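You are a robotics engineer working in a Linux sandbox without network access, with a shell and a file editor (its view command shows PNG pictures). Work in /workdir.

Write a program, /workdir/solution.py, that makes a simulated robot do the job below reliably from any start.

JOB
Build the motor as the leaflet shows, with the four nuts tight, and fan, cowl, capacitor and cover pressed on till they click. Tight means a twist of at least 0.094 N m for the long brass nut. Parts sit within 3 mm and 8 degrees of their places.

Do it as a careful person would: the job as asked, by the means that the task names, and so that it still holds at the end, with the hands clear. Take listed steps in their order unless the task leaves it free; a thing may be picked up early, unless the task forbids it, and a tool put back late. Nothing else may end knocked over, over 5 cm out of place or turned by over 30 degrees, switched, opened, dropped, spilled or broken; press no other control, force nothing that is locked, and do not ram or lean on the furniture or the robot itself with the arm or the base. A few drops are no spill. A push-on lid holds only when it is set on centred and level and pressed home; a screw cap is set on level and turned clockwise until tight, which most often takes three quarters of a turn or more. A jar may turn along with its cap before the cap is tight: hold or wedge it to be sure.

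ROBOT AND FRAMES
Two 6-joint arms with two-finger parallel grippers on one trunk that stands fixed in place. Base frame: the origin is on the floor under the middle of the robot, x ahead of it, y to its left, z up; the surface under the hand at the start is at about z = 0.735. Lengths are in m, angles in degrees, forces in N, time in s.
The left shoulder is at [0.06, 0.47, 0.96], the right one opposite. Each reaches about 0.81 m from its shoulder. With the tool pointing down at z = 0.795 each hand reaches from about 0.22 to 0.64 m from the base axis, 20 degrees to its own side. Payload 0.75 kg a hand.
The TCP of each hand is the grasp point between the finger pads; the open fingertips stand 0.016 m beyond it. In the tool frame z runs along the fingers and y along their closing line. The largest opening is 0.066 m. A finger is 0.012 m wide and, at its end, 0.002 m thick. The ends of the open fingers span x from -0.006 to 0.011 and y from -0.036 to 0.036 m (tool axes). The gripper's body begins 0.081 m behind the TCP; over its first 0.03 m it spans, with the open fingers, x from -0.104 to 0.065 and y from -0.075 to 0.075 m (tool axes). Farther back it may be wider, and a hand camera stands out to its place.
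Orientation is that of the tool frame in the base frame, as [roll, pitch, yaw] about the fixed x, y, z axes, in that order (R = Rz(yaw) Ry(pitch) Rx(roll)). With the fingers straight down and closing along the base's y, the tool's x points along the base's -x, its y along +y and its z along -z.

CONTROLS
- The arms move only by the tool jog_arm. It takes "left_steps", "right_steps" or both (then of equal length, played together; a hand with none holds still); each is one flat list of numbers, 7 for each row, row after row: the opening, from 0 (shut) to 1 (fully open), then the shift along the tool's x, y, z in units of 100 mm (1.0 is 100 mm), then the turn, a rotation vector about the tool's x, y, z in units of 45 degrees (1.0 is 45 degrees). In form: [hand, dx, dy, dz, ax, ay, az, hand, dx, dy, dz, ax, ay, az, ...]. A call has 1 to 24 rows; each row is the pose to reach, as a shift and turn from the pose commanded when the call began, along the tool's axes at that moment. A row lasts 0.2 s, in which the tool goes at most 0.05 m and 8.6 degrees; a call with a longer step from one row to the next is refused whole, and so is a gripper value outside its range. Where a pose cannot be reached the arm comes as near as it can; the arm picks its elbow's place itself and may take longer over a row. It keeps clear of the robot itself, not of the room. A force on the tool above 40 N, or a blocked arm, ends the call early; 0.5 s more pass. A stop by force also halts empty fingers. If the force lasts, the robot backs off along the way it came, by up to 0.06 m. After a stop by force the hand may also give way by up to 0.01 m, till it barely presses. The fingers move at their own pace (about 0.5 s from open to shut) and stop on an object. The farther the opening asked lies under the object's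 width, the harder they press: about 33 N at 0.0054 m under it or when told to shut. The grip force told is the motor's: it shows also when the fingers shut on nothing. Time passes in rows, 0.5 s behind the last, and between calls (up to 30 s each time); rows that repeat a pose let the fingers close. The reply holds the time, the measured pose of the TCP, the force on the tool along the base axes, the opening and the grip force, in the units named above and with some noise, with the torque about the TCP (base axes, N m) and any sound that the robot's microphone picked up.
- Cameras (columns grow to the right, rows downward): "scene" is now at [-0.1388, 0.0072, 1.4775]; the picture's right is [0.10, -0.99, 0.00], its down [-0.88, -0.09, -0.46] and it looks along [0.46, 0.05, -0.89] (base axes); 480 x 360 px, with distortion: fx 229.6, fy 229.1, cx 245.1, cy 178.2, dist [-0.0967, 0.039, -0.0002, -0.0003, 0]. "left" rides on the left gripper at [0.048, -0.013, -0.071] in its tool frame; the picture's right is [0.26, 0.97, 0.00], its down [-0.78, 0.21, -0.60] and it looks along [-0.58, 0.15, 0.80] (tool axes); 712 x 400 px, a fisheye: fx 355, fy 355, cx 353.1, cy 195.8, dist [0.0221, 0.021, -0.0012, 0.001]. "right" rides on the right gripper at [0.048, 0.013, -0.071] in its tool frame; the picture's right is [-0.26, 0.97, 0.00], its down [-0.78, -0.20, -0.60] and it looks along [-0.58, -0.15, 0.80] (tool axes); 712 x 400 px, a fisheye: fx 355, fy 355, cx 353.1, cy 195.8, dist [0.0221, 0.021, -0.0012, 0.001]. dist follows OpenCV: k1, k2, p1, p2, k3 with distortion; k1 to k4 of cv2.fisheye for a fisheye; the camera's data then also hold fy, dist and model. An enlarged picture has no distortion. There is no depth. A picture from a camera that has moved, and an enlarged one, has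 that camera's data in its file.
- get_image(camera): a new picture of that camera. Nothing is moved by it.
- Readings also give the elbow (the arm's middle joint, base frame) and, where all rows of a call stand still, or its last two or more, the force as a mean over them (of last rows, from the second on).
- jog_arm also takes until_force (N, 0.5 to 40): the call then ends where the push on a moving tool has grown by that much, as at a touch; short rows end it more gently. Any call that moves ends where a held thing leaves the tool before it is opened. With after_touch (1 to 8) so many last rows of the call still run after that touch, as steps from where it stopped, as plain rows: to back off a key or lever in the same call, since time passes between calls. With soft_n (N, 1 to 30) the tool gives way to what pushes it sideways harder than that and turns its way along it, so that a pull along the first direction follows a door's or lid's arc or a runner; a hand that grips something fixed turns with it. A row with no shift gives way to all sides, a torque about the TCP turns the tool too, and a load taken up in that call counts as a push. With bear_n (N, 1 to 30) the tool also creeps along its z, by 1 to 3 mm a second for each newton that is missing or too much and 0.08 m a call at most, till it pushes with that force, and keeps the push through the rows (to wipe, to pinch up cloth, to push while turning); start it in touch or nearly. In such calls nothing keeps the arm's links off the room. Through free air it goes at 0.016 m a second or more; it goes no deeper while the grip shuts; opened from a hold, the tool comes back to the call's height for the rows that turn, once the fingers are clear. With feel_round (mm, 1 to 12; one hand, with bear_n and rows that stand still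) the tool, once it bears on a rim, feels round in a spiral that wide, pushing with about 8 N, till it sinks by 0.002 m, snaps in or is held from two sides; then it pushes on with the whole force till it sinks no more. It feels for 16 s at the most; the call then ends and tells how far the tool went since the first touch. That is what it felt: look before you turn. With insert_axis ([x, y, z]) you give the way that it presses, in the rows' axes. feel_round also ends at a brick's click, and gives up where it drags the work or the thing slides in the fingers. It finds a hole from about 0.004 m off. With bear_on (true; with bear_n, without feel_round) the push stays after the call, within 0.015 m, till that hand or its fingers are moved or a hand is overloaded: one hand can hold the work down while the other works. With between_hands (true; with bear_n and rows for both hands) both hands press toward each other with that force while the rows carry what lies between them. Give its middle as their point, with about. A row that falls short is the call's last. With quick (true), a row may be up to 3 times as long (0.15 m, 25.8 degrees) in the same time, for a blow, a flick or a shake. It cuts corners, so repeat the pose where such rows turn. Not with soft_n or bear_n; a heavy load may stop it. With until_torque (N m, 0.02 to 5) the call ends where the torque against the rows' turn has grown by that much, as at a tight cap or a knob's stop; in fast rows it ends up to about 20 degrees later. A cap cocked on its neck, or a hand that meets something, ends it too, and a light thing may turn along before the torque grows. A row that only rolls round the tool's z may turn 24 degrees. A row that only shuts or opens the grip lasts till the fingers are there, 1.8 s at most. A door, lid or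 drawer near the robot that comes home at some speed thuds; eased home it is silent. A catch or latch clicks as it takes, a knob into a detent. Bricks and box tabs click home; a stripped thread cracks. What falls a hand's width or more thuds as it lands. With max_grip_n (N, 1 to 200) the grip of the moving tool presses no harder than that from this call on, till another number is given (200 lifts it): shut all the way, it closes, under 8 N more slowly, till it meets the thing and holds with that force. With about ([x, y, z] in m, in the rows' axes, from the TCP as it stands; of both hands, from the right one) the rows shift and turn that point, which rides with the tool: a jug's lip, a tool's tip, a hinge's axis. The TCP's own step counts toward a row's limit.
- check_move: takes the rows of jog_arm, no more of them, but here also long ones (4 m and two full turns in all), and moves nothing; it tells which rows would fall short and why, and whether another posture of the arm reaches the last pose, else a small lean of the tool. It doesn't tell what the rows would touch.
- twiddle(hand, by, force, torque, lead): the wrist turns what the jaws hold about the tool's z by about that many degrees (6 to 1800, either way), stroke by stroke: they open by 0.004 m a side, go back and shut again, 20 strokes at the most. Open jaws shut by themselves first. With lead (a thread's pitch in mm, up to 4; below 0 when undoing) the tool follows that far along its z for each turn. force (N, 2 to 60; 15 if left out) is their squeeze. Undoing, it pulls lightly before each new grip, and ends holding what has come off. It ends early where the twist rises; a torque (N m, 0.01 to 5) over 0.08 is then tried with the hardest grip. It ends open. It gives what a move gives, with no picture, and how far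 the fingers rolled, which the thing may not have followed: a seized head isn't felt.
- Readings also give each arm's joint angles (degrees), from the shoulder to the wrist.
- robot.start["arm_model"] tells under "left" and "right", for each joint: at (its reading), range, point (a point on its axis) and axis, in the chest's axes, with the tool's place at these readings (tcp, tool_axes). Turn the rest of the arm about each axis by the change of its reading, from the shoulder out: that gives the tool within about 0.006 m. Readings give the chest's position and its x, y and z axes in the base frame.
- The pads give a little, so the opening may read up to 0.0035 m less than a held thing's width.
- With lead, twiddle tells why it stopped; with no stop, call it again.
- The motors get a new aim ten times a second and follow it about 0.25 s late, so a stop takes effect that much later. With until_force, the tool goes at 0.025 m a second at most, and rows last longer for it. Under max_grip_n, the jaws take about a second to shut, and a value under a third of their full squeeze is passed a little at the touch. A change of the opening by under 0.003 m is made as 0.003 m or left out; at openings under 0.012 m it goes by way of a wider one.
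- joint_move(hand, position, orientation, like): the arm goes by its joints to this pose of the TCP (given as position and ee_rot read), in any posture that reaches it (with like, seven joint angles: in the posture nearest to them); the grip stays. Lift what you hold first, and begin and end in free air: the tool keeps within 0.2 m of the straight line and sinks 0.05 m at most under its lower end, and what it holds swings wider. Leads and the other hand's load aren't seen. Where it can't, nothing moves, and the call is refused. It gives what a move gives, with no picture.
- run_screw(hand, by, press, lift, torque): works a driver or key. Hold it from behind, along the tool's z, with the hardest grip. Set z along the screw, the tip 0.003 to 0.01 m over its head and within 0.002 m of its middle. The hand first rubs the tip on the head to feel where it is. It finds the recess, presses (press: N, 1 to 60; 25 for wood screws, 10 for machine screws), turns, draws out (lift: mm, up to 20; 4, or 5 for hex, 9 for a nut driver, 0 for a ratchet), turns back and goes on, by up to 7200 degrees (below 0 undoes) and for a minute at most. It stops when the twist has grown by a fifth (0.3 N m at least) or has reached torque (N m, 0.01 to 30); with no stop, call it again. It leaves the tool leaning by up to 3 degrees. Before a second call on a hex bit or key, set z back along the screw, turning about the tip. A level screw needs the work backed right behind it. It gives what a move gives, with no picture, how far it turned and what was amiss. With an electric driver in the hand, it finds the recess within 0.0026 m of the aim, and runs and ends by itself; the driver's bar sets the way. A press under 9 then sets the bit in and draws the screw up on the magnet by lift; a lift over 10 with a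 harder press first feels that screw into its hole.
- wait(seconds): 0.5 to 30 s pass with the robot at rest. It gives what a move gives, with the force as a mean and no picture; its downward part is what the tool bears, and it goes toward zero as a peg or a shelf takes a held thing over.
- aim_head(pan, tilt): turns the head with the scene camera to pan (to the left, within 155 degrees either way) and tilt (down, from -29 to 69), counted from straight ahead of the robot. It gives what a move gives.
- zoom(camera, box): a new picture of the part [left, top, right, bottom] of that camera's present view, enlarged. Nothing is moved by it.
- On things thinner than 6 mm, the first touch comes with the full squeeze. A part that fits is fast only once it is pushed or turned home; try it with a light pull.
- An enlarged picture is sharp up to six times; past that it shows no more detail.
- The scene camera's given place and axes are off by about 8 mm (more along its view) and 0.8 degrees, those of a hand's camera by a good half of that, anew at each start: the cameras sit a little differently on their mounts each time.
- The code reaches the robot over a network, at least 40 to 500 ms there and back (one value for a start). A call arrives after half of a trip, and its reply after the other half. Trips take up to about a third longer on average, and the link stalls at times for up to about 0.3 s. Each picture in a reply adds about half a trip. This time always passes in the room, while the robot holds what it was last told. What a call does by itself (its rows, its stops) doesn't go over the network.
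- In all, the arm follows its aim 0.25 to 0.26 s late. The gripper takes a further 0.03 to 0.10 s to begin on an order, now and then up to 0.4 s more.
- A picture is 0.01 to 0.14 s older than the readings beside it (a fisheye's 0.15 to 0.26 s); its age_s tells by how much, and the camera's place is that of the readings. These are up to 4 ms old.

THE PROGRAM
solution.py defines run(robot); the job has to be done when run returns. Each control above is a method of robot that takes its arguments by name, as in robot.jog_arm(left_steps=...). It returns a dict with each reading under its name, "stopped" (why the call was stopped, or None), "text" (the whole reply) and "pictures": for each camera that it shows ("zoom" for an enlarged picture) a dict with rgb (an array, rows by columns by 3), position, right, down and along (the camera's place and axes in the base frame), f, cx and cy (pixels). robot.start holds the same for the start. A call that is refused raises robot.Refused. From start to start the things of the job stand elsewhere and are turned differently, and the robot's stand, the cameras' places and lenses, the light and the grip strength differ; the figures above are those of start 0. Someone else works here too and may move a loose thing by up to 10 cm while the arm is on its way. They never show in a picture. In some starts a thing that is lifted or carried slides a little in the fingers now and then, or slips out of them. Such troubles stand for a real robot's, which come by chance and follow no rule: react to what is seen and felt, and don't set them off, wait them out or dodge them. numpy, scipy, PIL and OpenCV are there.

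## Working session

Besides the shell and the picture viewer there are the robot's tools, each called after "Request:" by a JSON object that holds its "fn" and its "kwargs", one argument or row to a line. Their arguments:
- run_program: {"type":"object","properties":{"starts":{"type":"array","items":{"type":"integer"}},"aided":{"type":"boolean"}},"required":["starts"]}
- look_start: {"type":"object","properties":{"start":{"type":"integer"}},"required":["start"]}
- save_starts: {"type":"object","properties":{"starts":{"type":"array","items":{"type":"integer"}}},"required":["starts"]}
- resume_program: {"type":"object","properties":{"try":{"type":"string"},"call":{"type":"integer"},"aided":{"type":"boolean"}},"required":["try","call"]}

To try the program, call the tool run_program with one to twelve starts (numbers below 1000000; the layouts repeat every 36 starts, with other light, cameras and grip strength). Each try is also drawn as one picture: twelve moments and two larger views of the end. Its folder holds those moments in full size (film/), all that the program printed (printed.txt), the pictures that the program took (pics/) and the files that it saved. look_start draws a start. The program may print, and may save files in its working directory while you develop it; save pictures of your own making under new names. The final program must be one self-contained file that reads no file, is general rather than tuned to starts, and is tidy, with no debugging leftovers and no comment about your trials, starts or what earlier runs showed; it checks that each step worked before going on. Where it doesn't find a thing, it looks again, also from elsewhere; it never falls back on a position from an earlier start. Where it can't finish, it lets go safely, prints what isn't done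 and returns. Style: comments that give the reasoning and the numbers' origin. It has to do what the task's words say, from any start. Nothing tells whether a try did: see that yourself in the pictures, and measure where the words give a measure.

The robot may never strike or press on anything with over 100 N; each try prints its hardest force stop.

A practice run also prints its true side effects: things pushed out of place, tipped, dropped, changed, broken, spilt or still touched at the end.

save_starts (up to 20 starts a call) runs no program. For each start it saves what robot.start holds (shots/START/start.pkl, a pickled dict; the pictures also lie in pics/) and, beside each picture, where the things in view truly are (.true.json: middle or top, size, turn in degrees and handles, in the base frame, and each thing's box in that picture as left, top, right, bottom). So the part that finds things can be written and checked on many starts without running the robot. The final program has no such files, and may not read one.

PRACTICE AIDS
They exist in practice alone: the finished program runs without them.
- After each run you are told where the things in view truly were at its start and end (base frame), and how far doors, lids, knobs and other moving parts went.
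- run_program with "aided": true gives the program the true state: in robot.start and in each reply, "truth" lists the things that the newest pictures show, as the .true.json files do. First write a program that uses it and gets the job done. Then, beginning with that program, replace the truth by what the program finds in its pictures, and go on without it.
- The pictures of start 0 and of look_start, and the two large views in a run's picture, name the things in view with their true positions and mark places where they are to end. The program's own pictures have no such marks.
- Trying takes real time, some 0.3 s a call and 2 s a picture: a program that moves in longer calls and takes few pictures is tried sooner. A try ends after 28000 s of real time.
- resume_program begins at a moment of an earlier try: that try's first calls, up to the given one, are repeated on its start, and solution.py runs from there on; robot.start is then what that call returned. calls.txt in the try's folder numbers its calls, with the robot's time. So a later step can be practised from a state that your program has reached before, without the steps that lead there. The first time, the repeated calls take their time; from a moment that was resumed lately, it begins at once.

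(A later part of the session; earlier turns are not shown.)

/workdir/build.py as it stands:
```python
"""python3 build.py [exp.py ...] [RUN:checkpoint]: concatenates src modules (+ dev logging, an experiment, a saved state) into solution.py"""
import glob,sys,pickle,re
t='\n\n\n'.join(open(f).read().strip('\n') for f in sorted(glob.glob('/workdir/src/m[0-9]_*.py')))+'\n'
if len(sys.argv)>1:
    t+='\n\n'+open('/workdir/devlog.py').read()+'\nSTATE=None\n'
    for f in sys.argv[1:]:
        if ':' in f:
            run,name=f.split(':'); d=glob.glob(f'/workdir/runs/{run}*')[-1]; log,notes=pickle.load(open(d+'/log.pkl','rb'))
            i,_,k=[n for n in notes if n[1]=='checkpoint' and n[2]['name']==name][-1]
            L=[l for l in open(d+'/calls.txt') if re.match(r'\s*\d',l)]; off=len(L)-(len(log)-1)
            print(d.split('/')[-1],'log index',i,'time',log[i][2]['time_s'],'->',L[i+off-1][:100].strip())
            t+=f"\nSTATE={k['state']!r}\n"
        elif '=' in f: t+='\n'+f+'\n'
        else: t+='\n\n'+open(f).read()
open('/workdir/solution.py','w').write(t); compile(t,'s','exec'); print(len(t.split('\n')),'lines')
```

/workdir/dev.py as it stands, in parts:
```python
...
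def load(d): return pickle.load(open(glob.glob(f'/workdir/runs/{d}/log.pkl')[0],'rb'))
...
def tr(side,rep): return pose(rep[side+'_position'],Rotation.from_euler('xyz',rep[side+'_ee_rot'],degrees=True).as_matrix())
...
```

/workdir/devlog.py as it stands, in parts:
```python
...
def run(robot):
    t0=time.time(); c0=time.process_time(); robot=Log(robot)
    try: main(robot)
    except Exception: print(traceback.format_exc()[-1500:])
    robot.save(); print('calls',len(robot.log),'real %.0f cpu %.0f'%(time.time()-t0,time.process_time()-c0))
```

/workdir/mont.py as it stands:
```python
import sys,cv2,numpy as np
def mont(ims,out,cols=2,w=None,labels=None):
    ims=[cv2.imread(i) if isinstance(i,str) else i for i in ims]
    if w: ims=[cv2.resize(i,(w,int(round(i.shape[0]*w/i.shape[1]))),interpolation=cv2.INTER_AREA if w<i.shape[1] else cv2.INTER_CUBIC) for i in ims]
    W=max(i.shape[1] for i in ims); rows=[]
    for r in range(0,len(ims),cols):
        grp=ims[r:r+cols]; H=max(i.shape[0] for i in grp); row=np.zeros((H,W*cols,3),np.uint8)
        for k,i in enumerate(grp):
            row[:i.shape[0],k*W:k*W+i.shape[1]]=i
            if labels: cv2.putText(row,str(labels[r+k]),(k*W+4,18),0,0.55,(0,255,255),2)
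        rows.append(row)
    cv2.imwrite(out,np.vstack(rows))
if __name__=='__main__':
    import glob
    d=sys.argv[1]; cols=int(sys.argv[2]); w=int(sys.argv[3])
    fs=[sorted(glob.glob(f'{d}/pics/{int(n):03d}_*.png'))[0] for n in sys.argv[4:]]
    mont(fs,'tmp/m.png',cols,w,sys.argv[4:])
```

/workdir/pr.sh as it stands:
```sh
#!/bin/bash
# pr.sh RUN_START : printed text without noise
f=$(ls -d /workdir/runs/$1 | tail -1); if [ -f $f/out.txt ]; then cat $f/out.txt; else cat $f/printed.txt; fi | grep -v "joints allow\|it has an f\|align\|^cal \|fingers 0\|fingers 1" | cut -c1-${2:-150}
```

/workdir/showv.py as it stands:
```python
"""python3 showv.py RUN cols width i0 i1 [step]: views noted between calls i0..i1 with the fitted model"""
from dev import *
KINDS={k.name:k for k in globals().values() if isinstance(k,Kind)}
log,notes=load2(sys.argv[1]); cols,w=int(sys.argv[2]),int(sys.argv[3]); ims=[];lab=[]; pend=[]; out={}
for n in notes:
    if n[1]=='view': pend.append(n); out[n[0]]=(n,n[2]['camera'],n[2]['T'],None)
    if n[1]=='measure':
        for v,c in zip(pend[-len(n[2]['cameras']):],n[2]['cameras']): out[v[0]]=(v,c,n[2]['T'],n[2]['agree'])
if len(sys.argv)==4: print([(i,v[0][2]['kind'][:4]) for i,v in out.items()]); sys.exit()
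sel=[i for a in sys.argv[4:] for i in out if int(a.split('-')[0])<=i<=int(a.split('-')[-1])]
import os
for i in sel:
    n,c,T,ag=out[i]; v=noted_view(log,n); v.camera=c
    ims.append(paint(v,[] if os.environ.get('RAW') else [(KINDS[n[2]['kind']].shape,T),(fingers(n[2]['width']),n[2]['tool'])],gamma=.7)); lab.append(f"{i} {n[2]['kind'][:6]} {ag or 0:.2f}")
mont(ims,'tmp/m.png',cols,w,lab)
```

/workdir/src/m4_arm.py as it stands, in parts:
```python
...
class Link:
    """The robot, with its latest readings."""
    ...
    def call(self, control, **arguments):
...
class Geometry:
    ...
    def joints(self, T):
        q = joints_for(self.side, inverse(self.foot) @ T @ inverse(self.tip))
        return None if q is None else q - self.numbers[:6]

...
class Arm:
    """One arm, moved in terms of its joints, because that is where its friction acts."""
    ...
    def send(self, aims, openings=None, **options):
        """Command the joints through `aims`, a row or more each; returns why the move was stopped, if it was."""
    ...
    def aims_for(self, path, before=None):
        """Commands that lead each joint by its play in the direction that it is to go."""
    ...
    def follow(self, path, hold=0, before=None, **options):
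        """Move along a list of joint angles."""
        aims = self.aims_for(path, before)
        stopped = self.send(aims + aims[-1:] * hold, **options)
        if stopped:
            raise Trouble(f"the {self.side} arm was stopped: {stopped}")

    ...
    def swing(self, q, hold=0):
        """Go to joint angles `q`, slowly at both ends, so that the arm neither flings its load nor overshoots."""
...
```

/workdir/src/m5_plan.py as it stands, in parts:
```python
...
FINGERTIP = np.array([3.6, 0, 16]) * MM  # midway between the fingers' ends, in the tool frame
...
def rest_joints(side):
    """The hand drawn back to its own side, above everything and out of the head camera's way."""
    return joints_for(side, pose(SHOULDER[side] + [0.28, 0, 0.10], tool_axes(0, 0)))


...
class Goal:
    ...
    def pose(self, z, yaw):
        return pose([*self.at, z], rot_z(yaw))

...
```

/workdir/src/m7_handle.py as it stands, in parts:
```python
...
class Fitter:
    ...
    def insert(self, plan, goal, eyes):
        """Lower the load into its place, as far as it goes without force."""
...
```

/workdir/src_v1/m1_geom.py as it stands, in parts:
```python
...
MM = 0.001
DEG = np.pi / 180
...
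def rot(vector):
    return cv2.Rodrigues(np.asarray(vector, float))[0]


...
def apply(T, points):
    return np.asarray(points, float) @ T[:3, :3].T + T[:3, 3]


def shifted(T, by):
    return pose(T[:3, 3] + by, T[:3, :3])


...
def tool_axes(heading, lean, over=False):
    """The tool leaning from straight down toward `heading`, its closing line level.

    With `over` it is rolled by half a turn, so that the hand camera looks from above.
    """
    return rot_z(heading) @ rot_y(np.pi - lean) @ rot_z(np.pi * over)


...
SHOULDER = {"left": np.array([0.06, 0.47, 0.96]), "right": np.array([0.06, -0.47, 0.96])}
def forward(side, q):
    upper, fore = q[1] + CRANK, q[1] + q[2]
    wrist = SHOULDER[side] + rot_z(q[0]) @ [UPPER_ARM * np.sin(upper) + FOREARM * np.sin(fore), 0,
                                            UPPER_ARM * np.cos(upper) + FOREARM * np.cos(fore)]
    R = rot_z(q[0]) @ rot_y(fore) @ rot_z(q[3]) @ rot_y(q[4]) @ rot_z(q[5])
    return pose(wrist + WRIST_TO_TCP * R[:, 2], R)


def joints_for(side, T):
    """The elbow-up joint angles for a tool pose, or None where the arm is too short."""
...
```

```bash
cd /workdir; cat > ci.py <<'E'
from dev import *
import sys
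R=[]
for d in glob.glob('runs/'+sys.argv[1]):
    log,notes=pickle.load(open(d+'/log.pkl','rb'))
    for i,t,k in notes:
        if t=='close_in':
            A=k['axes']; R.append((d[-3:],i,k['attempt'],A@k['first']/MM,A@k['miss']/MM,A@k['offset']/MM,np.degrees(k['q']),A@k['slant']))
if len(sys.argv)>2:
    for r in R: print(r[0],r[1],r[2],r[3].round(1),r[4].round(1),r[5].round(1),r[6][1:5].round(),r[7][:2].round(1))
F=np.array([r[3] for r in R if r[2]==0]); Mi=np.array([r[4]-r[5] for r in R if r[2]==0]); M0=np.array([r[4] for r in R if r[2]==0])
print(len(F),'first mean',F.mean(0),'sd',F.std(0),'raw final mean',Mi.mean(0),'sd',Mi.std(0),'final',M0.mean(0),M0.std(0),'slope',[round(np.polyfit(F[:,j],Mi[:,j],1)[0],2) for j in range(3)],'retries',np.bincount([r[2] for r in R]))
E
python3 ci.py '014_*' v
```

```text
t14 54 0 [1.  0.8 0.8] [ 0.1 -0.5 -0.2] [-0.7 -0.5 -0.6] [ 62.  49. -21.  40.] [ 0.3 -0.1]
t14 66 0 [-1.3  0.5 -0.3] [0.9 0.6 1.1] [ 0.9 -0.3  0.2] [40. 83. -8. 22.] [0.1 0.1]
t14 69 1 [ 0.3 -0.7 -1.4] [1.  0.6 0.6] [ 0.4 -0.7 -0.4] [40. 83. -7. 22.] [0.1 0.1]
t14 72 2 [-0.5 -0.6 -0.5] [ 0.4 -0.1  0.7] [-0.2 -1.1 -0.8] [40. 83. -7. 22.] [0.1 0.1]
rt1 53 0 [ 0.6 -0.3 -0.3] [-0.  -0.8  0.4] [-0.4  0.2  0.2] [ 43.  90. -28.  74.] [0.6 0.1]
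rt1 65 0 [ 0.7 -0.7  0.3] [-0.1 -0.5 -0.9] [-0.5  0.5 -0.2] [40. 83.  4. 22.] [0.1 0.1]
rt1 83 0 [-0.4 -1.4 -0.8] [ 0.5 -0.2  0.2] [0.3 1.  0.6] [ 36. 104.  24.  71.] [-0.6  0.1]
rt1 96 0 [ 0.1 -0.6 -0.9] [ 0.5 -0.3  1.8] [-0.   0.4  0.6] [40. 83. -2. 24.] [0.1 0.1]
rt1 114 0 [-0.3  0.1 -1. ] [ 0.2 -0.5  0.4] [ 0.2 -0.   0.7] [ 21. 114.  33.  31.] [-0.3 -0.1]
rt1 126 0 [-0.8  0.1  3.9] [-0.6  1.1  3.1] [ 0.6 -0.  -2.7] [45. 59. 21. 62.] [-0.1  0.1]
rt1 129 1 [ 0.7  0.7 -1.5] [ 0.1  0.1 -0.4] [ 0.9 -0.7 -4.6] [45. 60. 21. 61.] [-0.1  0.1]
rt1 147 0 [ 0.7 -0.4 -0.8] [-0.   0.2  0.3] [-0.5  0.3  0.6] [ 19. 105.  -1.  32.] [ 0.1 -0.1]
rt1 158 0 [1.3 1.5 2.4] [ 0.2 -1.8 -2.9] [-0.9 -1.1 -1.7] [35. 66. -1. 55.] [0.1 0.1]
rt1 161 1 [0.1 0.3 0.8] [0.5 0.6 3.5] [-1.  -0.   0.1] [35. 65. -1. 56.] [0.1 0.1]
rt1 170 0 [0.9 0.  5.5] [0.  2.4 1.7] [-0.6 -0.  -3.9] [36. 63. -1. 58.] [0.1 0.1]
rt1 173 1 [ 0.5 -0.3 -3.1] [0.5 0.7 0.1] [-0.6 -1.5 -4.9] [36. 63. -1. 58.] [0.1 0.1]
rt1 176 2 [ 0.5 -1.2 -5.2] [-0.3 -1.1 -1.9] [-0.9 -1.9 -4.9] [36. 63. -1. 58.] [0.1 0.1]
rt1 179 3 [0.1 0.5 1.2] [ 0.2 -0.9 -2.7] [-0.8 -1.3 -3.8] [36. 63. -1. 58.] [0.1 0.1]
rt1 194 0 [1.8 0.2 2.3] [-0.9 -0.7  1.6] [-1.3 -0.1 -1.6] [36. 63. -1. 58.] [0.1 0.1]
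rt1 197 1 [0.2 1.2 0.7] [ 0.2  1.3 -0.2] [-0.7  0.3 -2.6] [36. 63. -1. 57.] [0.1 0.1]
rt1 200 2 [-0.2 -0.4 -1.5] [ 0.2 -0.   1.3] [-0.8 -0.4 -2.5] [36. 63. -1. 58.] [0.1 0.1]
rt1 224 0 [ 0.1  0.4 -0.4] [ 0.8 -1.4 -0.3] [-0.1 -0.3  0.3] [ 22. 123.  26.  30.] [-0.3 -0.1]
rt1 227 1 [-0.9 -0.5  0.1] [-0.2 -0.4 -0.6] [-0.5  0.6  0.5] [ 22. 123.  25.  30.] [-0.3 -0.1]
rt1 237 0 [ 0.1  0.9 -1.3] [ 0.4 -0.7  0.4] [-0.1 -0.6  0.9] [45. 49. -2. 72.] [0.1 0.1]
rt1 240 1 [1.4 0.4 1.6] [0.7 1.1 2.2] [-0.3 -0.1  0.6] [46. 47. -2. 72.] [0.1 0.1]
rt1 243 2 [ 0.3 -0.2  0.2] [-0.1 -0.5 -0.4] [-0.7 -0.8 -0.7] [45. 49. -2. 71.] [0.1 0.1]
rt1 267 0 [0.3 0.5 0.8] [0.6 1.1 0.9] [-0.2 -0.3 -0.6] [56. 55.  0. 50.] [ 0.1 -0.1]
rt1 270 1 [ 1.2  0.4 -0.4] [-0.4 -1.   0.6] [-0.6 -1.  -1.1] [56. 55.  0. 50.] [ 0.1 -0.1]
rt1 280 0 [ 1.6 -0.2  0.6] [1.  1.1 3.1] [-1.1  0.1 -0.4] [ 42.  54. -10.  67.] [0.1 0.1]
rt1 283 1 [-1.2 -0.4 -2.7] [ 0.  -0.3 -2.3] [-1.7 -0.5 -2.3] [ 42.  54. -10.  67.] [0.1 0.1]
rt1 305 0 [-0.3  0.9  2.2] [ 0.7 -0.1  0.9] [ 0.2 -0.6 -1.5] [65. 42. 28. 60.] [-0.5 -0.1]
rt1 308 1 [-0.9  1.2  1.3] [-0.8  1.7  0.6] [-0.2 -0.5 -2.1] [66. 40. 28. 60.] [-0.5 -0.1]
rt1 311 2 [0.8 0.3 0. ] [-0.2 -0.2  0.9] [ 0.3 -1.5 -2.4] [65. 41. 28. 60.] [-0.5 -0.1]
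rt1 321 0 [ 1.   0.4 -3.3] [ 0.4 -0.   2.2] [-0.7 -0.3  2.3] [43. 60. 28. 63.] [0.1 0.1]
rt1 337 0 [-1.3  0.7 -0.2] [ 1.1 -0.3  0.3] [ 0.9 -0.5  0.1] [56. 65. 24. 93.] [-0.6  0.1]
rt1 340 1 [-0.3 -0.2  0.2] [-0.1 -0.3  0.5] [ 0.2 -0.3 -0. ] [56. 66. 24. 92.] [-0.6  0.1]
rt1 352 0 [-0.4 -1.  -2.8] [1.1 1.1 2.4] [0.3 0.7 2. ] [ 58.  34. -27.  62.] [0.1 0.1]
rt1 355 1 [ 1.1 -0.7 -0.7] [0.8 0.3 1. ] [-0.4  0.1  0.6] [ 58.  35. -27.  62.] [0.1 0.1]
rt1 358 2 [0.4 0.4 1.8] [0.8 0.9 0.7] [-0.9 -0.1 -0.1] [ 58.  34. -27.  62.] [0.1 0.1]
rt1 361 3 [ 0.2 -0.8 -3. ] [-0.5 -0.3  0.8] [-1.4 -0.6 -0.5] [ 58.  36. -27.  61.] [0.1 0.1]
rt1 377 0 [-0.2 -0.7 -0.4] [ 0.2 -0.6 -0.7] [0.2 0.5 0.3] [ 27. 118. -46.  30.] [ 0.4 -0.1]
rt1 387 0 [ 1.   0.3 -1.7] [0.5 0.3 1.7] [-0.7 -0.2  1.2] [48. 50. -6. 60.] [0.1 0.1]
rt1 404 0 [-1.8 -0.4  1.8] [ 0.3  0.1 -0.8] [ 1.3  0.3 -1.2] [41. 93. 25. 75.] [-0.6  0.1]
rt1 414 0 [0.6 0.8 1.5] [-0.1 -1.1 -3.2] [-0.5 -0.5 -1.1] [52. 47. 19. 52.] [0.1 0.1]
rt1 417 1 [-0.1  1.7  5.5] [0.2 1.7 1.3] [-0.4  0.1  0.8] [52. 45. 18. 53.] [0.1 0.1]
rt1 420 2 [-1.  -0.4  0.6] [ 0.9 -0.2  0.7] [-0.6 -0.9  0.1] [52. 46. 19. 53.] [0.1 0.1]
rt1 436 0 [-0.7 -0.6  0.7] [ 0.  -0.5 -0.2] [ 0.5  0.4 -0.5] [ 44. 102.  61.  68.] [-0.9  0.1]
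rt1 448 0 [-0.6  1.2 -1.3] [0.4 0.1 1.3] [ 0.4 -0.8  0.9] [52. 54. 54. 36.] [0.1 0.1]
rt0 53 0 [-0.5 -0.6 -1.9] [ 0.4 -0.5  0.2] [0.3 0.4 1.3] [ 22. 124. -12.  39.] [0.2 0.1]
rt0 65 0 [-0.6  2.1  3.6] [-2.1  5.3 16.7] [ 0.4 -1.4 -2.5] [ 42.  70. -10.  64.] [-0.1  0.1]
rt0 68 1 [-0.6  3.8  2.8] [-2.5  6.1 17. ] [  1.6  -4.6 -12.5] [ 41.  71. -11.  63.] [-0.1  0.1]
rt0 71 2 [-1.3  4.9  3.5] [-2.6  7.4 17.5] [  3.2  -8.3 -22.7] [ 41.  72. -11.  62.] [-0.1  0.1]
rt7 53 0 [1.3 1.  1.1] [ 0.3 -1.  -0.4] [-0.9 -0.7 -0.7] [ 58.  60. -35.  84.] [0.7 0.1]
rt7 56 1 [ 0.3 -0.4 -0.3] [ 0.3 -0.2  0.1] [-1.1 -0.1 -0.5] [ 59.  59. -35.  84.] [0.7 0.1]
rt7 68 0 [-1.2  0.8  1.4] [ 0.5 -0.9 -0.4] [ 0.8 -0.6 -1. ] [60. 47.  7. 34.] [-0.1  0.1]
rt7 71 1 [-1.2  0.6  1.2] [-0.3  1.3  2.4] [ 0.5 -0.  -0.7] [61. 45.  7. 35.] [-0.1  0.1]
rt7 74 2 [ 1.  -0.8 -2.7] [ 0.6 -0.7 -0.7] [ 0.7 -0.8 -2.1] [60. 46.  7. 34.] [-0.1  0.1]
rt7 91 0 [-0.7  0.8  1.9] [-1.  -1.4  0.1] [ 0.5 -0.6 -1.3] [49. 78. 28. 83.] [-0.7  0.1]
rt7 94 1 [ 1.4  0.3 -0.3] [0.3 0.5 1. ] [ 1.1  0.2 -1.4] [49. 77. 28. 83.] [-0.7  0.1]
rt7 97 2 [ 1.5 -0.6 -1.7] [ 0.3 -0.5 -1.2] [ 1.  -0.1 -2. ] [49. 78. 29. 83.] [-0.7  0.1]
rt7 109 0 [0.1 1.1 2. ] [-0.8 -0.2  0.7] [-0.  -0.7 -1.4] [60. 46.  1. 35.] [-0.1  0.1]
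rt7 112 1 [-0.6  0.9 -1.2] [ 0.3  0.1 -0.7] [ 0.4 -0.6 -1.9] [60. 46.  1. 35.] [-0.1  0.1]
rt7 128 0 [-0.1 -0.4  0.2] [-1.2  0.4 -0.2] [ 0.1  0.3 -0.2] [42. 80. 28. 31.] [-0.3 -0.1]
rt7 131 1 [ 0.4 -0.9  1. ] [0.6 0.  0.3] [ 0.8  0.  -0. ] [41. 81. 27. 31.] [-0.3 -0.1]
rt7 143 0 [1.5 2.2 7.1] [-0.2 -0.4  1.2] [-1.1 -1.6 -4.9] [ 49.  56. -34.  56.] [-0.1  0.1]
rt7 162 0 [ 1.1 -0.4  0.3] [1.2 0.5 1.3] [-0.8  0.3 -0.2] [ 52.  56. -44.  95.] [0.9 0.1]
rt7 165 1 [-0.3 -0.2 -0.8] [-0.2 -0.4 -1. ] [-1.5 -0.1 -1. ] [ 52.  56. -44.  95.] [0.9 0.1]
rt7 176 0 [-1.3  1.8  2.6] [0.5 0.3 1. ] [ 0.9 -1.3 -1.9] [47. 54. 30. 34.] [-0.1  0.1]
rt7 185 0 [0.7 1.5 3.6] [-0.5  0.8  2. ] [-0.5 -1.  -2.5] [47. 56. 35. 32.] [-0.1  0.1]
rt7 188 1 [-1.  -0.8 -2.2] [-0.7  0.5  1. ] [-0.2 -1.5 -3.7] [47. 56. 34. 32.] [-0.1  0.1]
rt7 191 2 [-0.3  1.1 -0.4] [ 0.7  0.3 -1.5] [ 0.2 -1.8 -4.3] [47. 56. 35. 32.] [-0.1  0.1]
rt7 216 0 [-0.1  0.1 -0.6] [-0.2  0.  -0.4] [ 0.1 -0.   0.4] [60. 59. 32. 94.] [-0.7  0.1]
rt7 227 0 [-0.6  1.1  0.3] [ 0.2 -1.2 -4.8] [ 0.4 -0.8 -0.2] [49. 52. -8. 34.] [0.1 0.1]
rt7 230 1 [-0.3 -0.8 -3.4] [ 0.7 -0.2  1.9] [ 0.3 -0.1  2.7] [49. 51. -8. 35.] [0.1 0.1]
rt7 238 0 [ 0.9  0.2 -3. ] [-0.4  1.9  3.3] [-0.6 -0.1  2.1] [53. 42. -6. 44.] [0.1 0.1]
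rt7 241 1 [-1.5 -0.9 -1.8] [ 0.1 -0.8 -2.3] [-0.4 -1.3  0.2] [52. 44. -6. 43.] [0.1 0.1]
rt7 244 2 [-0.  -1.  -2.1] [ 0.5 -0.5 -0.3] [-0.5 -0.8  1.6] [52. 44. -5. 43.] [0.1 0.1]
40 first mean [0.1  0.35 0.64] sd [0.9  0.84 2.17] raw final mean [0.19 0.29 1.31] sd [0.88 1.38 3.56] final [0.12 0.05 0.87] [0.67 1.21 2.99] slope [np.float64(0.64), np.float64(0.8), np.float64(0.91)] retries [40 23 12  2]
```

```bash
cd /workdir; cat sagfit.py | head -20; cat > tmp/j.py <<'E'
import sys; sys.path.insert(0,'/workdir')
from dev import *
log,notes=load(sys.argv[1]); side=sys.argv[2]; a,b=int(sys.argv[3]),int(sys.argv[4])
T=None; prev=None
for i,(m,k,r) in enumerate(log):
    if m=='joint_move' and k['hand']==side: T=pose(k['position'],Rotation.from_euler('xyz',k['orientation'],degrees=True).as_matrix())
    if m=='jog_arm' and side+'_steps' in k and T is not None:
        s=np.array(k[side+'_steps']).reshape(-1,7); T=T@pose(s[-1,1:4]*.1,rot(s[-1,4:]*45*DEG))
        if r['stopped']: T=tr(side,r)
        if a<=i<=b:
            q=joints_for(side,tr(side,r)); aim=joints_for(side,T)
            print(i,len(s),'%.1f'%r['time_s'],'aim-q',np.degrees(aim-q),'dq',np.degrees(q-prev[0])[:3] if prev else '','daim',np.degrees(aim-prev[1])[:5] if prev else '',r[side+'_contact_force'][2]); prev=(q,aim)
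E
python3 tmp/j.py 014_start1 left 166 186; python3 tmp/j.py 014_start1 right 411 423
```

```text
from dev import *
def aims(log,side,C=None):
    out={}
    for i,(n,k,r) in enumerate(log):
        if n=='joint_move' and k['hand']==side: C=pose(k['position'],Rotation.from_euler('xyz',k['orientation'],degrees=True).as_matrix())
        if n=='jog_arm' and side+'_steps' in k and C is not None:
            row=np.array(k[side+'_steps']).reshape(-1,7); C=C@pose(row[-1,1:4]*.1,rot(row[-1,4:]*45*DEG))
            if r['stopped']: C=tr(side,r); continue
            out[i]=(joints_for(side,C),joints_for(side,tr(side,r)),row,r)
    return out
if __name__=='__main__':
  rows=[]
  for d in ('010_start0','010_start4','007_start0','007_start4','007_start15'):
    log,notes=load2(d)
    for side in SHOULDER:
        A=aims(log,side); prev=None
        for i,(a,q,row,r) in A.items():
            if prev is not None and a is not None:
                w=r[side+'_gripper_width']; load=0 if r[side+'_finger_force']<5 else 1 if w>.055 else 2 if w<.012 else 0
                F=np.array(r[side+'_contact_force'])
168 1 273.7 aim-q [-0.02 -0.69 -1.48  0.23 -0.12 -0.24] dq  daim  -4.6
169 5 275.3 aim-q [-0.32 -2.18 -0.11 -0.08 -0.95 -0.21] dq [-0.45 -0.03  1.92] daim [-0.75 -1.52  3.29  0.21 -2.54] -3.5
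170 7 277.3 aim-q [-0.28 -0.63 -0.42 -0.14 -0.23  0.02] dq [-0.28  0.09  3.41] daim [-0.24  1.64  3.1   0.09 -3.29] 1.8
171 2 278.3 aim-q [ 0.41 -1.22 -0.64 -0.23 -0.5   0.44] dq [ 0.23  0.18 -4.73] daim [ 0.92 -0.41 -4.94 -0.28  4.68] -3.1
172 5 279.9 aim-q [-0.39 -2.56 -0.15  0.03 -0.53 -0.26] dq [ 0.06 -0.12  2.7 ] daim [-0.75 -1.46  3.19  0.21 -2.5 ] -2.8
173 7 281.9 aim-q [-0.39 -0.96  0.15  0.01 -0.77 -0.16] dq [-0.18 -0.04  2.2 ] daim [-0.17  1.57  2.49  0.07 -2.61] 2.2
174 3 283.1 aim-q [ 0.27 -1.26 -1.9  -0.09  0.4   0.03] dq [ 0.23  0.09 -3.42] daim [ 0.88 -0.21 -5.47 -0.26  5.01] -4.0
175 5 284.7 aim-q [-0.49 -2.63 -0.38  0.23 -0.33 -0.55] dq [ 0.01 -0.08  1.65] daim [-0.75 -1.45  3.18  0.21 -2.5 ] -2.4
176 7 286.7 aim-q [-0.45 -1.08  0.07  0.26 -0.88 -0.35] dq [-0.22  0.02  2.04] daim [-0.17  1.57  2.48  0.07 -2.61] -0.8
177 3 287.9 aim-q [ 0.38 -1.12 -1.57 -0.01  0.12  0.28] dq [ 0.11  0.07 -4.5 ] daim [ 0.94  0.03 -6.14 -0.13  5.44] -4.3
178 5 289.5 aim-q [-0.3  -2.6   0.55 -0.13 -1.17 -0.08] dq [-0.07  0.01  1.09] daim [-0.75 -1.47  3.21  0.05 -2.51] -2.6
179 7 291.5 aim-q [-0.38 -0.91 -0.64  0.04 -0.24 -0.27] dq [-0.09 -0.14  3.7 ] daim [-0.17  1.55  2.51  0.07 -2.62] -1.4
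180 3 292.7 aim-q [-0.37 -0.71 -0.39  0.05 -0.48 -0.27] dq [-0.01  0.05  0.49] daim [-0.    0.24  0.73 -0.   -0.97] -1.8
181 3 293.9 aim-q [-0.36 -0.8  -0.23  0.05 -0.56 -0.26] dq [-0.02  0.35  0.53] daim [-0.    0.27  0.7  -0.   -0.96] -2.1
182 3 295.1 aim-q [-0.34 -0.68 -0.66  0.06 -0.25 -0.27] dq [-0.01  0.17  1.09] daim [-0.    0.29  0.66 -0.   -0.95] -1.1
183 3 296.3 aim-q [-0.32 -0.86 -0.29 -0.08 -0.53 -0.17] dq [-0.03  0.48  0.27] daim [-0.    0.31  0.63 -0.   -0.93] -1.3
184 3 297.5 aim-q [-0.31 -0.96 -0.11 -0.08 -0.61 -0.17] dq [-0.01  0.43  0.42] daim [-0.    0.33  0.6  -0.01 -0.92] -1.1
185 3 298.7 aim-q [-0.31 -0.72 -0.48 -0.07 -0.37 -0.18] dq [-0.    0.11  0.93] daim [-0.    0.34  0.57 -0.01 -0.91] -1.4
186 3 299.9 aim-q [-0.31 -0.59 -0.39 -0.05 -0.3  -0.19] dq [0.   0.23 0.44] daim [-0.    0.36  0.54 -0.01 -0.9 ] 3.0
412 1 672.9 aim-q [ 0.32 -0.59 -1.19  0.1   0.17  0.43] dq  daim  -0.4
413 5 674.5 aim-q [-0.46 -2.09 -0.1   0.62 -0.17 -0.72] dq [ 0.03 -0.12  2.39] daim [-0.75 -1.62  3.48  0.75 -2.49] -0.5
414 7 676.5 aim-q [-0.37 -0.61 -0.82  0.25  0.22 -0.16] dq [-0.31 -0.13  3.79] daim [-0.22  1.35  3.08  0.83 -2.77] 1.7
415 4 677.9 aim-q [ 0.43 -0.78 -1.2  -0.15 -0.01  0.54] dq [ 0.13  0.48 -6.41] daim [ 0.93  0.3  -6.79 -1.59  5.45] -0.4
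416 5 679.5 aim-q [-0.33 -2.4   1.06  0.36 -1.08 -0.27] dq [ 0.02 -0.01  1.25] daim [-0.75 -1.63  3.51  0.75 -2.5 ] 1.1
417 7 681.5 aim-q [-0.39 -0.9   0.11  0.29 -0.07 -0.38] dq [-0.11 -0.05  3.62] daim [-0.17  1.45  2.67  0.72 -2.5 ] 1.3
418 3 682.7 aim-q [ 0.45 -2.17 -1.7  -0.24  0.53  0.48] dq [ 0.05 -0.38 -3.48] daim [ 0.9  -1.64 -5.3  -1.36  4.53] -2.6
419 5 684.3 aim-q [-0.34 -2.23  0.03  0.5  -0.33 -0.38] dq [ 0.04 -0.08  1.7 ] daim [-0.75 -0.15  3.43  0.75 -2.46] -0.5
420 7 686.4 aim-q [-0.43 -0.75 -0.08  0.21 -0.19 -0.1 ] dq [-0.07  0.01  2.71] daim [-0.17  1.49  2.6   0.72 -2.47] 2.1
421 3 687.5 aim-q [-0.32 -0.76  0.08  0.18 -0.38 -0.02] dq [-0.12  0.28  0.46] daim [-0.    0.28  0.63  0.23 -0.86] 1.9
422 3 688.7 aim-q [-0.31 -0.59 -0.17  0.13 -0.18 -0.04] dq [-0.01 -0.05  0.5 ] daim [-0.    0.12  0.24  0.09 -0.34] 1.7
423 1 689.7 aim-q [-0.22 -0.91  0.05  0.34 -0.72 -0.22] dq [-0.08  0.32 -0.23] daim [0. 0. 0. 0. 0.] 0.5
```

```bash
cd /workdir; cat >> devlog.py <<'E'
import builtins
_out=open('out.txt','w')
def print(*a,**k): builtins.print(*a,file=_out,flush=True)
def say(*a): print(*a); builtins.print(*a)
E
sed -i "s/except Exception: print(traceback.format_exc()\[-1500:\])/except Exception: print(traceback.format_exc()); say(traceback.format_exc()[-300:])/; s/robot.save(); print('calls'/robot.save(); say('calls'/" devlog.py
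cat > exp8.py <<'E'
def main(robot):
    link=Link(robot); A={s:Arm(link,s,np.eye(4)) for s in SHOULDER}
    for s,arm in A.items():
        q=rest_joints(s); T=forward(s,q)
        link.call('joint_move',hand=s,position=[float(x) for x in T[:3,3]],orientation=[float(x) for x in Rotation.from_matrix(T[:3,:3]).as_euler('xyz',degrees=True)]); arm.aim=q
    s='left'; arm=A[s]; point=FINGERTIP; now=lambda: apply(arm.tool,point); rng=np.random.default_rng(1)
    which=int(round(robot.start['truth'][0]['centre'][0]*20+.66))%3
    r,lean,turn,z=((.61,25,0,-.04),(.65,25,15,-.08),(.62,35,0,-.15))[which]
    T=pose(SHOULDER[s]+[r,0,z],tool_axes(turn*DEG,lean*DEG)); target=apply(T,point); q0=arm.geometry.joints(T); say('q',np.degrees(q0).round())
    up=lambda h,off: arm.geometry.joints(shifted(T,np.array([off[0]+h*.11,off[1]+h*.11,h])*MM))
    arm.swing(up(40,(0,0)))
    def go(hs,off,wig,tail=0):
        aims=arm.aims_for([up(h,off) for h in hs[1:]],up(hs[0],off)); aims+=aims[-1:]*tail; n=len(aims)
        if wig>0: aims=[a+np.r_[0,0,0,0,0,wig*DEG*((n-1-i)%2)] for i,a in enumerate(aims)]
        if wig<0: aims=[a+np.r_[0,0,0,0,0,wig*DEG*(n-1-i)] for i,a in enumerate(aims)]
        arm.send(aims)
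    for wig in (0,1.5,4,-1):
        out=[]; w=[]
        for k in range(7):
            off=rng.uniform(-1,1,2); h0=rng.uniform(24,28)
            arm.follow([up(h0,off)]*2); go((h0,21,17,13.5,10.5,8,5.5,3.5,1.5,0),off,wig); out.append(now()-target-np.r_[off,0]*MM); w.append(arm.aim-arm.q)
        out=np.array(out)/MM; say(wig,'mean',out.mean(0),'sd',out.std(0),'joint sd',np.degrees(np.std(w,0)))
E
python3 build.py exp8.py; python3 - <<'E'
from mont import mont
import glob
mont([sorted(glob.glob('/workdir/runs/014_start0/film/*'))[-1]]+sorted(glob.glob('/workdir/runs/014_start0/pics/*zoom.png'))[-2:],'tmp/m.png',3,600)
E
```

```text
1469 lines
```

Request:
{"fn": "run_program", "kwargs": {
  "starts": [0,1,14],
  "aided": true
}}

```text
start 0: the program ran to its end; ended at 135 s after 59 calls; force stops 0; side effects: none; picture: runs/015_start0/film.png
truly, at the start (base frame, m): wave spring middle [0.267, 0.21, 0.756], turned -90.0 degrees; small ball bearing middle [0.267, 0.27, 0.757], turned -90.0 degrees; small ball bearing middle [0.267, 0.33, 0.757], turned -90.0 degrees; small stator middle [0.416, 0.22, 0.783], turned 41.0 degrees; small rotor middle [0.416, 0.309, 0.81], turned 132.0 degrees; top end shield middle [0.224, 0.099, 0.759], turned -162.0 degrees; tie rod washer middle [0.262, -0.1, 0.756], turned -90.0 degrees; tie rod washer middle [0.262, -0.148, 0.756], turned -90.0 degrees; tie rod washer middle [0.262, -0.196, 0.756], turned -90.0 degrees; tie rod washer middle [0.262, -0.244, 0.756], turned -90.0 degrees; slinger ring middle [0.477, 0.33, 0.755], turned -90.0 degrees; long brass nut middle [0.312, 0.235, 0.756], turned -49.0 degrees; long brass nut middle [0.384, -0.2, 0.756], turned 6.0 degrees; long brass nut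 middle [0.493, -0.274, 0.756], turned 135.0 degrees; long brass nut middle [0.309, -0.303, 0.756], turned 55.0 degrees; cooling fan middle [0.544, -0.207, 0.754], turned -161.0 degrees
truly, at the end (base frame, m): wave spring middle [0.267, 0.21, 0.756], turned -90.0 degrees; small ball bearing middle [0.267, 0.27, 0.757], turned -90.0 degrees; small ball bearing middle [0.267, 0.33, 0.757], turned -90.0 degrees; small stator middle [0.416, 0.22, 0.783], turned 41.0 degrees; small rotor middle [0.416, 0.309, 0.81], turned 132.0 degrees; top end shield middle [0.224, 0.099, 0.759], turned -162.0 degrees; tie rod washer middle [0.262, -0.1, 0.756], turned -90.0 degrees; tie rod washer middle [0.262, -0.148, 0.756], turned -90.0 degrees; tie rod washer middle [0.262, -0.196, 0.756], turned -90.0 degrees; tie rod washer middle [0.262, -0.244, 0.756], turned -90.0 degrees; long brass nut middle [0.312, 0.235, 0.756], turned -49.0 degrees; long brass nut middle [0.384, -0.2, 0.756], turned 6.0 degrees; long brass nut middle [0.493, -0.274, 0.756], turned 135.0 degrees; long brass nut middle [0.309, -0.303, 0.756], turned 55.0 degrees; cooling fan middle [0.544, -0.207, 0.754], turned -161.0 degrees; fan cowl middle [0.443, -0.111, 0.763], turned 177.0 degrees
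q [ 0. 38. 63.  0. 54.  0.]
0 mean [ 0.25 -0.36  0.84] sd [0.37 0.35 0.54] joint sd [0.07 0.13 0.34 0.17 0.34 0.16]
1.5 mean [ 0.13 -0.16 -0.14] sd [0.77 0.33 0.96] joint sd [0.04 0.07 0.18 0.07 0.23 0.23]
4 mean [ 0.23 -0.28  0.08] sd [0.63 0.11 0.87] joint sd [0.03 0.12 0.11 0.08 0.21 0.19]
-1 mean [ 0.2  -0.38  1.12] sd [0.35 0.41 0.3 ] joint sd [0.04 0.07 0.14 0.09 0.19 0.11]
calls 60 real 144 cpu 1

start 1: the program ran to its end; ended at 108 s after 59 calls; force stops 0; side effects: none; picture: runs/015_start1/film.png
truly, at the start (base frame, m): wave spring middle [0.367, 0.21, 0.756], turned -90.0 degrees; small ball bearing middle [0.367, 0.27, 0.757], turned -90.0 degrees; small ball bearing middle [0.367, 0.33, 0.757], turned -90.0 degrees; small stator middle [0.356, 0.138, 0.783], turned -14.0 degrees; small rotor middle [0.518, 0.307, 0.81], turned 17.0 degrees; top end shield middle [0.636, 0.225, 0.759], turned 136.0 degrees; tie rod washer middle [0.362, -0.1, 0.756], turned -90.0 degrees; tie rod washer middle [0.362, -0.148, 0.756], turned -90.0 degrees; tie rod washer middle [0.362, -0.196, 0.756], turned -90.0 degrees; tie rod washer middle [0.362, -0.244, 0.756], turned -90.0 degrees; slinger ring middle [0.577, 0.33, 0.755], turned -90.0 degrees; long brass nut middle [0.393, -0.215, 0.756], turned -38.0 degrees; long brass nut middle [0.637, -0.24, 0.756], turned 98.0 degrees; long brass nut middle [0.337, -0.322, 0.756], turned 6.0 degrees; cooling fan middle [0.479, -0.167, 0.754], turned -153.0 degrees; fan cowl middle [0.611, 0.107, 0.763], turned -105.0 degrees
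truly, at the end (base frame, m): wave spring middle [0.367, 0.21, 0.756], turned -90.0 degrees; small ball bearing middle [0.367, 0.27, 0.757], turned -90.0 degrees; small ball bearing middle [0.367, 0.33, 0.757], turned -90.0 degrees; small stator middle [0.356, 0.138, 0.783], turned -14.0 degrees; small rotor middle [0.518, 0.307, 0.81], turned 17.0 degrees; top end shield middle [0.636, 0.225, 0.759], turned 136.0 degrees; tie rod washer middle [0.362, -0.1, 0.756], turned -90.0 degrees; tie rod washer middle [0.362, -0.148, 0.756], turned -90.0 degrees; tie rod washer middle [0.362, -0.196, 0.756], turned -90.0 degrees; tie rod washer middle [0.362, -0.244, 0.756], turned -90.0 degrees; long brass nut middle [0.393, -0.215, 0.756], turned -38.0 degrees; long brass nut middle [0.59, 0.045, 0.756], turned -46.0 degrees; long brass nut middle [0.337, -0.322, 0.756], turned 6.0 degrees; cooling fan middle [0.479, -0.167, 0.754], turned -153.0 degrees; fan cowl middle [0.611, 0.107, 0.763], turned -105.0 degrees; white capacitor middle [0.615, -0.061, 0.773], turned 15.0 degrees
q [ 0. 44. 78.  0. 23.  0.]
0 mean [-0.19  0.18 -0.14] sd [0.33 0.64 1.39] joint sd [0.07 0.17 0.11 0.21 0.08 0.25]
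1.5 mean [ 0.32 -0.09  0.1 ] sd [0.5  0.4  0.73] joint sd [0.04 0.1  0.19 0.35 0.22 0.5 ]
4 mean [-0.03  0.16 -0.67] sd [0.76 0.44 1.22] joint sd [0.06 0.12 0.13 0.3  0.15 0.44]
-1 mean [0.1  0.17 0.22] sd [0.56 0.57 0.58] joint sd [0.06 0.08 0.1  0.2  0.16 0.3 ]
calls 60 real 118 cpu 1

start 14: the program ran to its end; ended at 112 s after 59 calls; force stops 0; side effects: none; picture: runs/015_start14/film.png
truly, at the start (base frame, m): wave spring middle [0.317, 0.16, 0.756], turned -90.0 degrees; small ball bearing middle [0.317, 0.22, 0.757], turned -90.0 degrees; small ball bearing middle [0.317, 0.28, 0.757], turned -90.0 degrees; small stator middle [0.391, 0.189, 0.783], turned 54.0 degrees; small rotor middle [0.462, 0.261, 0.81], turned 178.0 degrees; top end shield middle [0.59, 0.225, 0.759], turned 176.0 degrees; tie rod washer middle [0.312, -0.15, 0.756], turned -90.0 degrees; tie rod washer middle [0.312, -0.198, 0.756], turned -90.0 degrees; tie rod washer middle [0.312, -0.246, 0.756], turned -90.0 degrees; tie rod washer middle [0.312, -0.294, 0.756], turned -90.0 degrees; slinger ring middle [0.527, 0.28, 0.755], turned -90.0 degrees; long brass nut middle [0.284, -0.059, 0.756], turned 144.0 degrees; long brass nut middle [0.483, -0.252, 0.756], turned -161.0 degrees; long brass nut middle [0.452, -0.117, 0.756], turned -133.0 degrees; long brass nut middle [0.469, -0.205, 0.756], turned -131.0 degrees; cooling fan middle [0.591, 0.078, 0.754], turned 107.0 degrees
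truly, at the end (base frame, m): wave spring middle [0.317, 0.16, 0.756], turned -90.0 degrees; small ball bearing middle [0.317, 0.22, 0.757], turned -90.0 degrees; small ball bearing middle [0.317, 0.28, 0.757], turned -90.0 degrees; small stator middle [0.391, 0.189, 0.783], turned 54.0 degrees; small rotor middle [0.462, 0.261, 0.81], turned 178.0 degrees; top end shield middle [0.59, 0.225, 0.759], turned 176.0 degrees; tie rod washer middle [0.312, -0.15, 0.756], turned -90.0 degrees; tie rod washer middle [0.312, -0.198, 0.756], turned -90.0 degrees; tie rod washer middle [0.312, -0.246, 0.756], turned -90.0 degrees; tie rod washer middle [0.312, -0.294, 0.756], turned -90.0 degrees; slinger ring middle [0.527, 0.28, 0.755], turned -90.0 degrees; long brass nut middle [0.284, -0.059, 0.756], turned 144.0 degrees; long brass nut middle [0.483, -0.252, 0.756], turned -161.0 degrees; long brass nut middle [0.452, -0.117, 0.756], turned -133.0 degrees; long brass nut middle [0.469, -0.205, 0.756], turned -131.0 degrees; cooling fan middle [0.591, 0.078, 0.754], turned 107.0 degrees
q [ -2.  51.  46.   8.  59. -20.]
0 mean [-0.54 -0.42 -1.95] sd [0.8  0.34 2.59] joint sd [0.04 0.08 0.49 0.18 0.36 0.12]
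1.5 mean [-0.44 -0.04 -1.79] sd [0.48 0.37 0.61] joint sd [0.08 0.18 0.28 0.18 0.27 0.21]
4 mean [-0.65  0.24 -1.09] sd [0.86 0.36 1.87] joint sd [0.06 0.16 0.4  0.12 0.24 0.21]
-1 mean [-0.88 -0.5  -1.58] sd [0.79 0.53 2.24] joint sd [0.06 0.18 0.24 0.13 0.2  0.12]
calls 60 real 120 cpu 1
```

View /workdir/tmp/m.png

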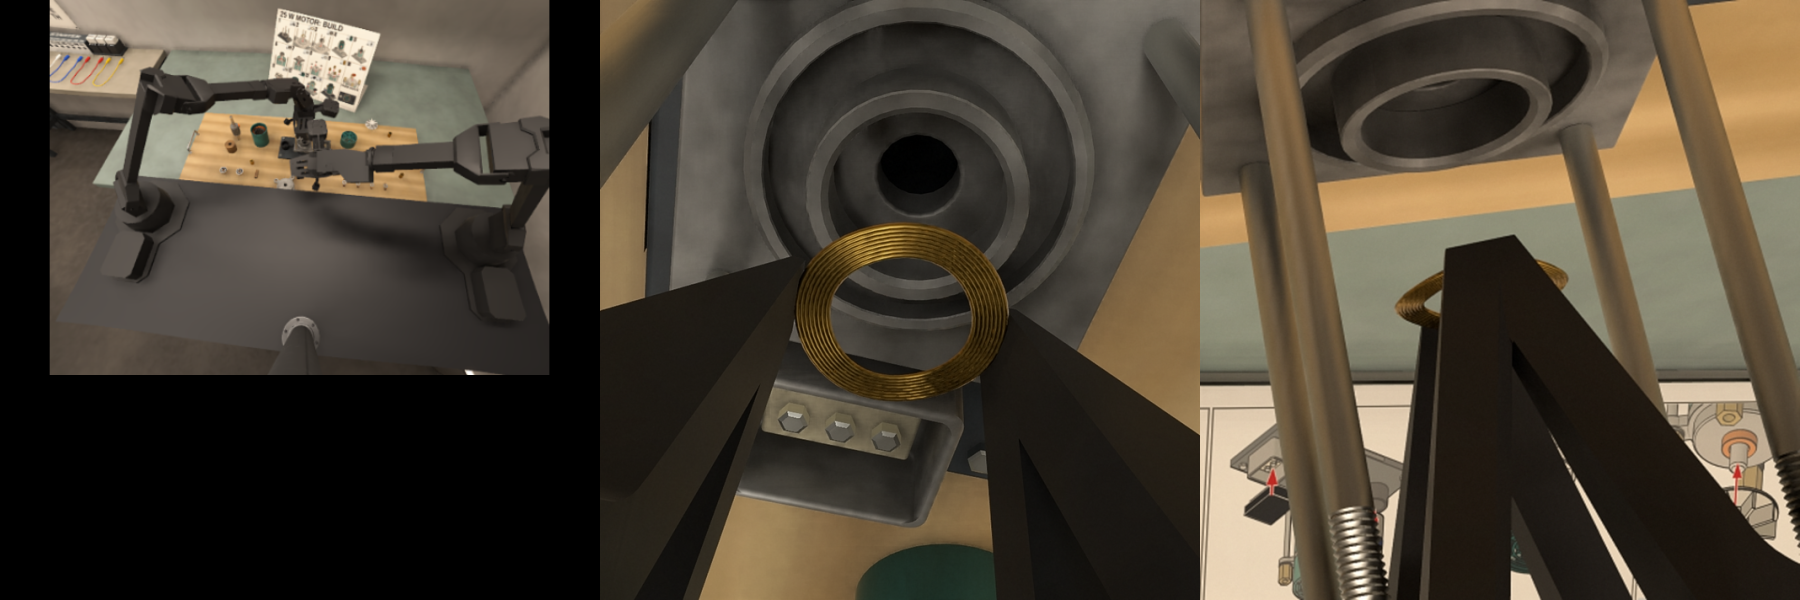

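```bash
cd /workdir; python3 showv.py 014_start1 4 400; ./pr.sh 014_start7 | tail -42 | head -28; python3 showv.py 014_start1 5 380 330-372
```

```text
[(49, 'wave'), (61, 'wave'), (62, 'wave'), (69, 'wave'), (70, 'wave'), (79, 'bear'), (92, 'bear'), (93, 'bear'), (101, 'bear'), (102, 'bear'), (110, 'stat'), (122, 'stat'), (123, 'stat'), (136, 'stat'), (137, 'stat'), (143, 'roto'), (154, 'roto'), (155, 'roto'), (166, 'roto'), (167, 'roto'), (190, 'roto'), (191, 'roto'), (213, 'roto'), (214, 'roto'), (220, 'bear'), (233, 'bear'), (234, 'bear'), (256, 'bear'), (257, 'bear'), (263, 'top '), (276, 'top '), (277, 'top '), (294, 'top '), (295, 'top '), (301, 'wash'), (317, 'wash'), (318, 'wash'), (327, 'wash'), (328, 'wash'), (333, 'wash'), (348, 'wash'), (349, 'wash'), (366, 'wash'), (367, 'wash'), (373, 'wash'), (383, 'wash'), (384, 'wash'), (392, 'wash'), (393, 'wash'), (400, 'wash'), (410, 'wash'), (411, 'wash'), (425, 'wash'), (426, 'wash'), (432, 'nut'), (444, 'nut'), (445, 'nut'), (451, 'nut'), (452, 'nut'), (459, 'nut'), (460, 'nut'), (467, 'nut'), (468, 'nut'), (475, 'nut'), (476, 'nut'), (479, 'nut'), (480, 'nut')]
    sink [ 1.13 -0.18 26.28] lag 1.2 [0.0, -0.5, -0.8]
    sink [ 1.14  0.04 18.15] lag -0.9 [-1.2, 0.3, -1.6]
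    sink [ 2.28 -0.95 18.04] lag 2.4 [-2.2, 2.4, 2.1]
    press 6 [  1.95  -1.29 127.7 ] [-1.8, 1.6, 13.4]
   measure 0.84 [0.27 0.35 0.8 ] [-0.1   0.06  0.  ] at [ 0.27  0.35 17.3 ] tilt 0.1
  => gap 0.8
4 bearing left lean 45 heading -53 cost 3.4 t 407
   measure 0.78 [ 0.02 -0.39  0.23] [ 0.33 -0.05 -0.  ] at [-125.    218.43    6.23] tilt 0.3
   at grasp [0.51 0.24 0.42] [-0.36  0.04  0.14]
   width 24.3 force 19.1
   measure 0.69 [ 1.17 -1.4  -1.07] [ 0.38  0.1  -0.  ] at [  2.44  -1.36 170.06] tilt 0.5
    sink [  1.01  -0.38 144.91] lag 5.4 [-0.2, -0.1, 0.3]
    bear [ -2.88   2.86 120.32] [2.3, -2.7, 3.9]
   measure 0.68 [ 0.53 -0.5   2.7 ] [-3.95 -2.1  -0.01] at [  0.79  -0.78 168.66] tilt 3.9
    sink [ -0.24  -0.87 144.69] lag 5.2 [0.0, -0.7, 2.3]
    bear [ -3.02   3.19 119.41] [0.4, 0.3, 2.8]
   measure 0.77 [ 0.56 -0.5  -1.58] [-3.48 -4.37 -0.  ] at [  1.68  -1.91 169.81] tilt 5.8
TROUBLE out of the left arm's reach
Traceback (most recent call last):
  File "solution.py", line 1436, in run
    try: main(robot)
         ~~~~^^^^^^^
  File "solution.py", line 1513, in main
    try: one(f,robot)
         ~~~^^^^^^^^^
  File "solution.py", line 1490, in one
    f.insert(plan,goal,eyes)
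    ~~~~~~~~^^^^^^^^^^^^^^^^
```

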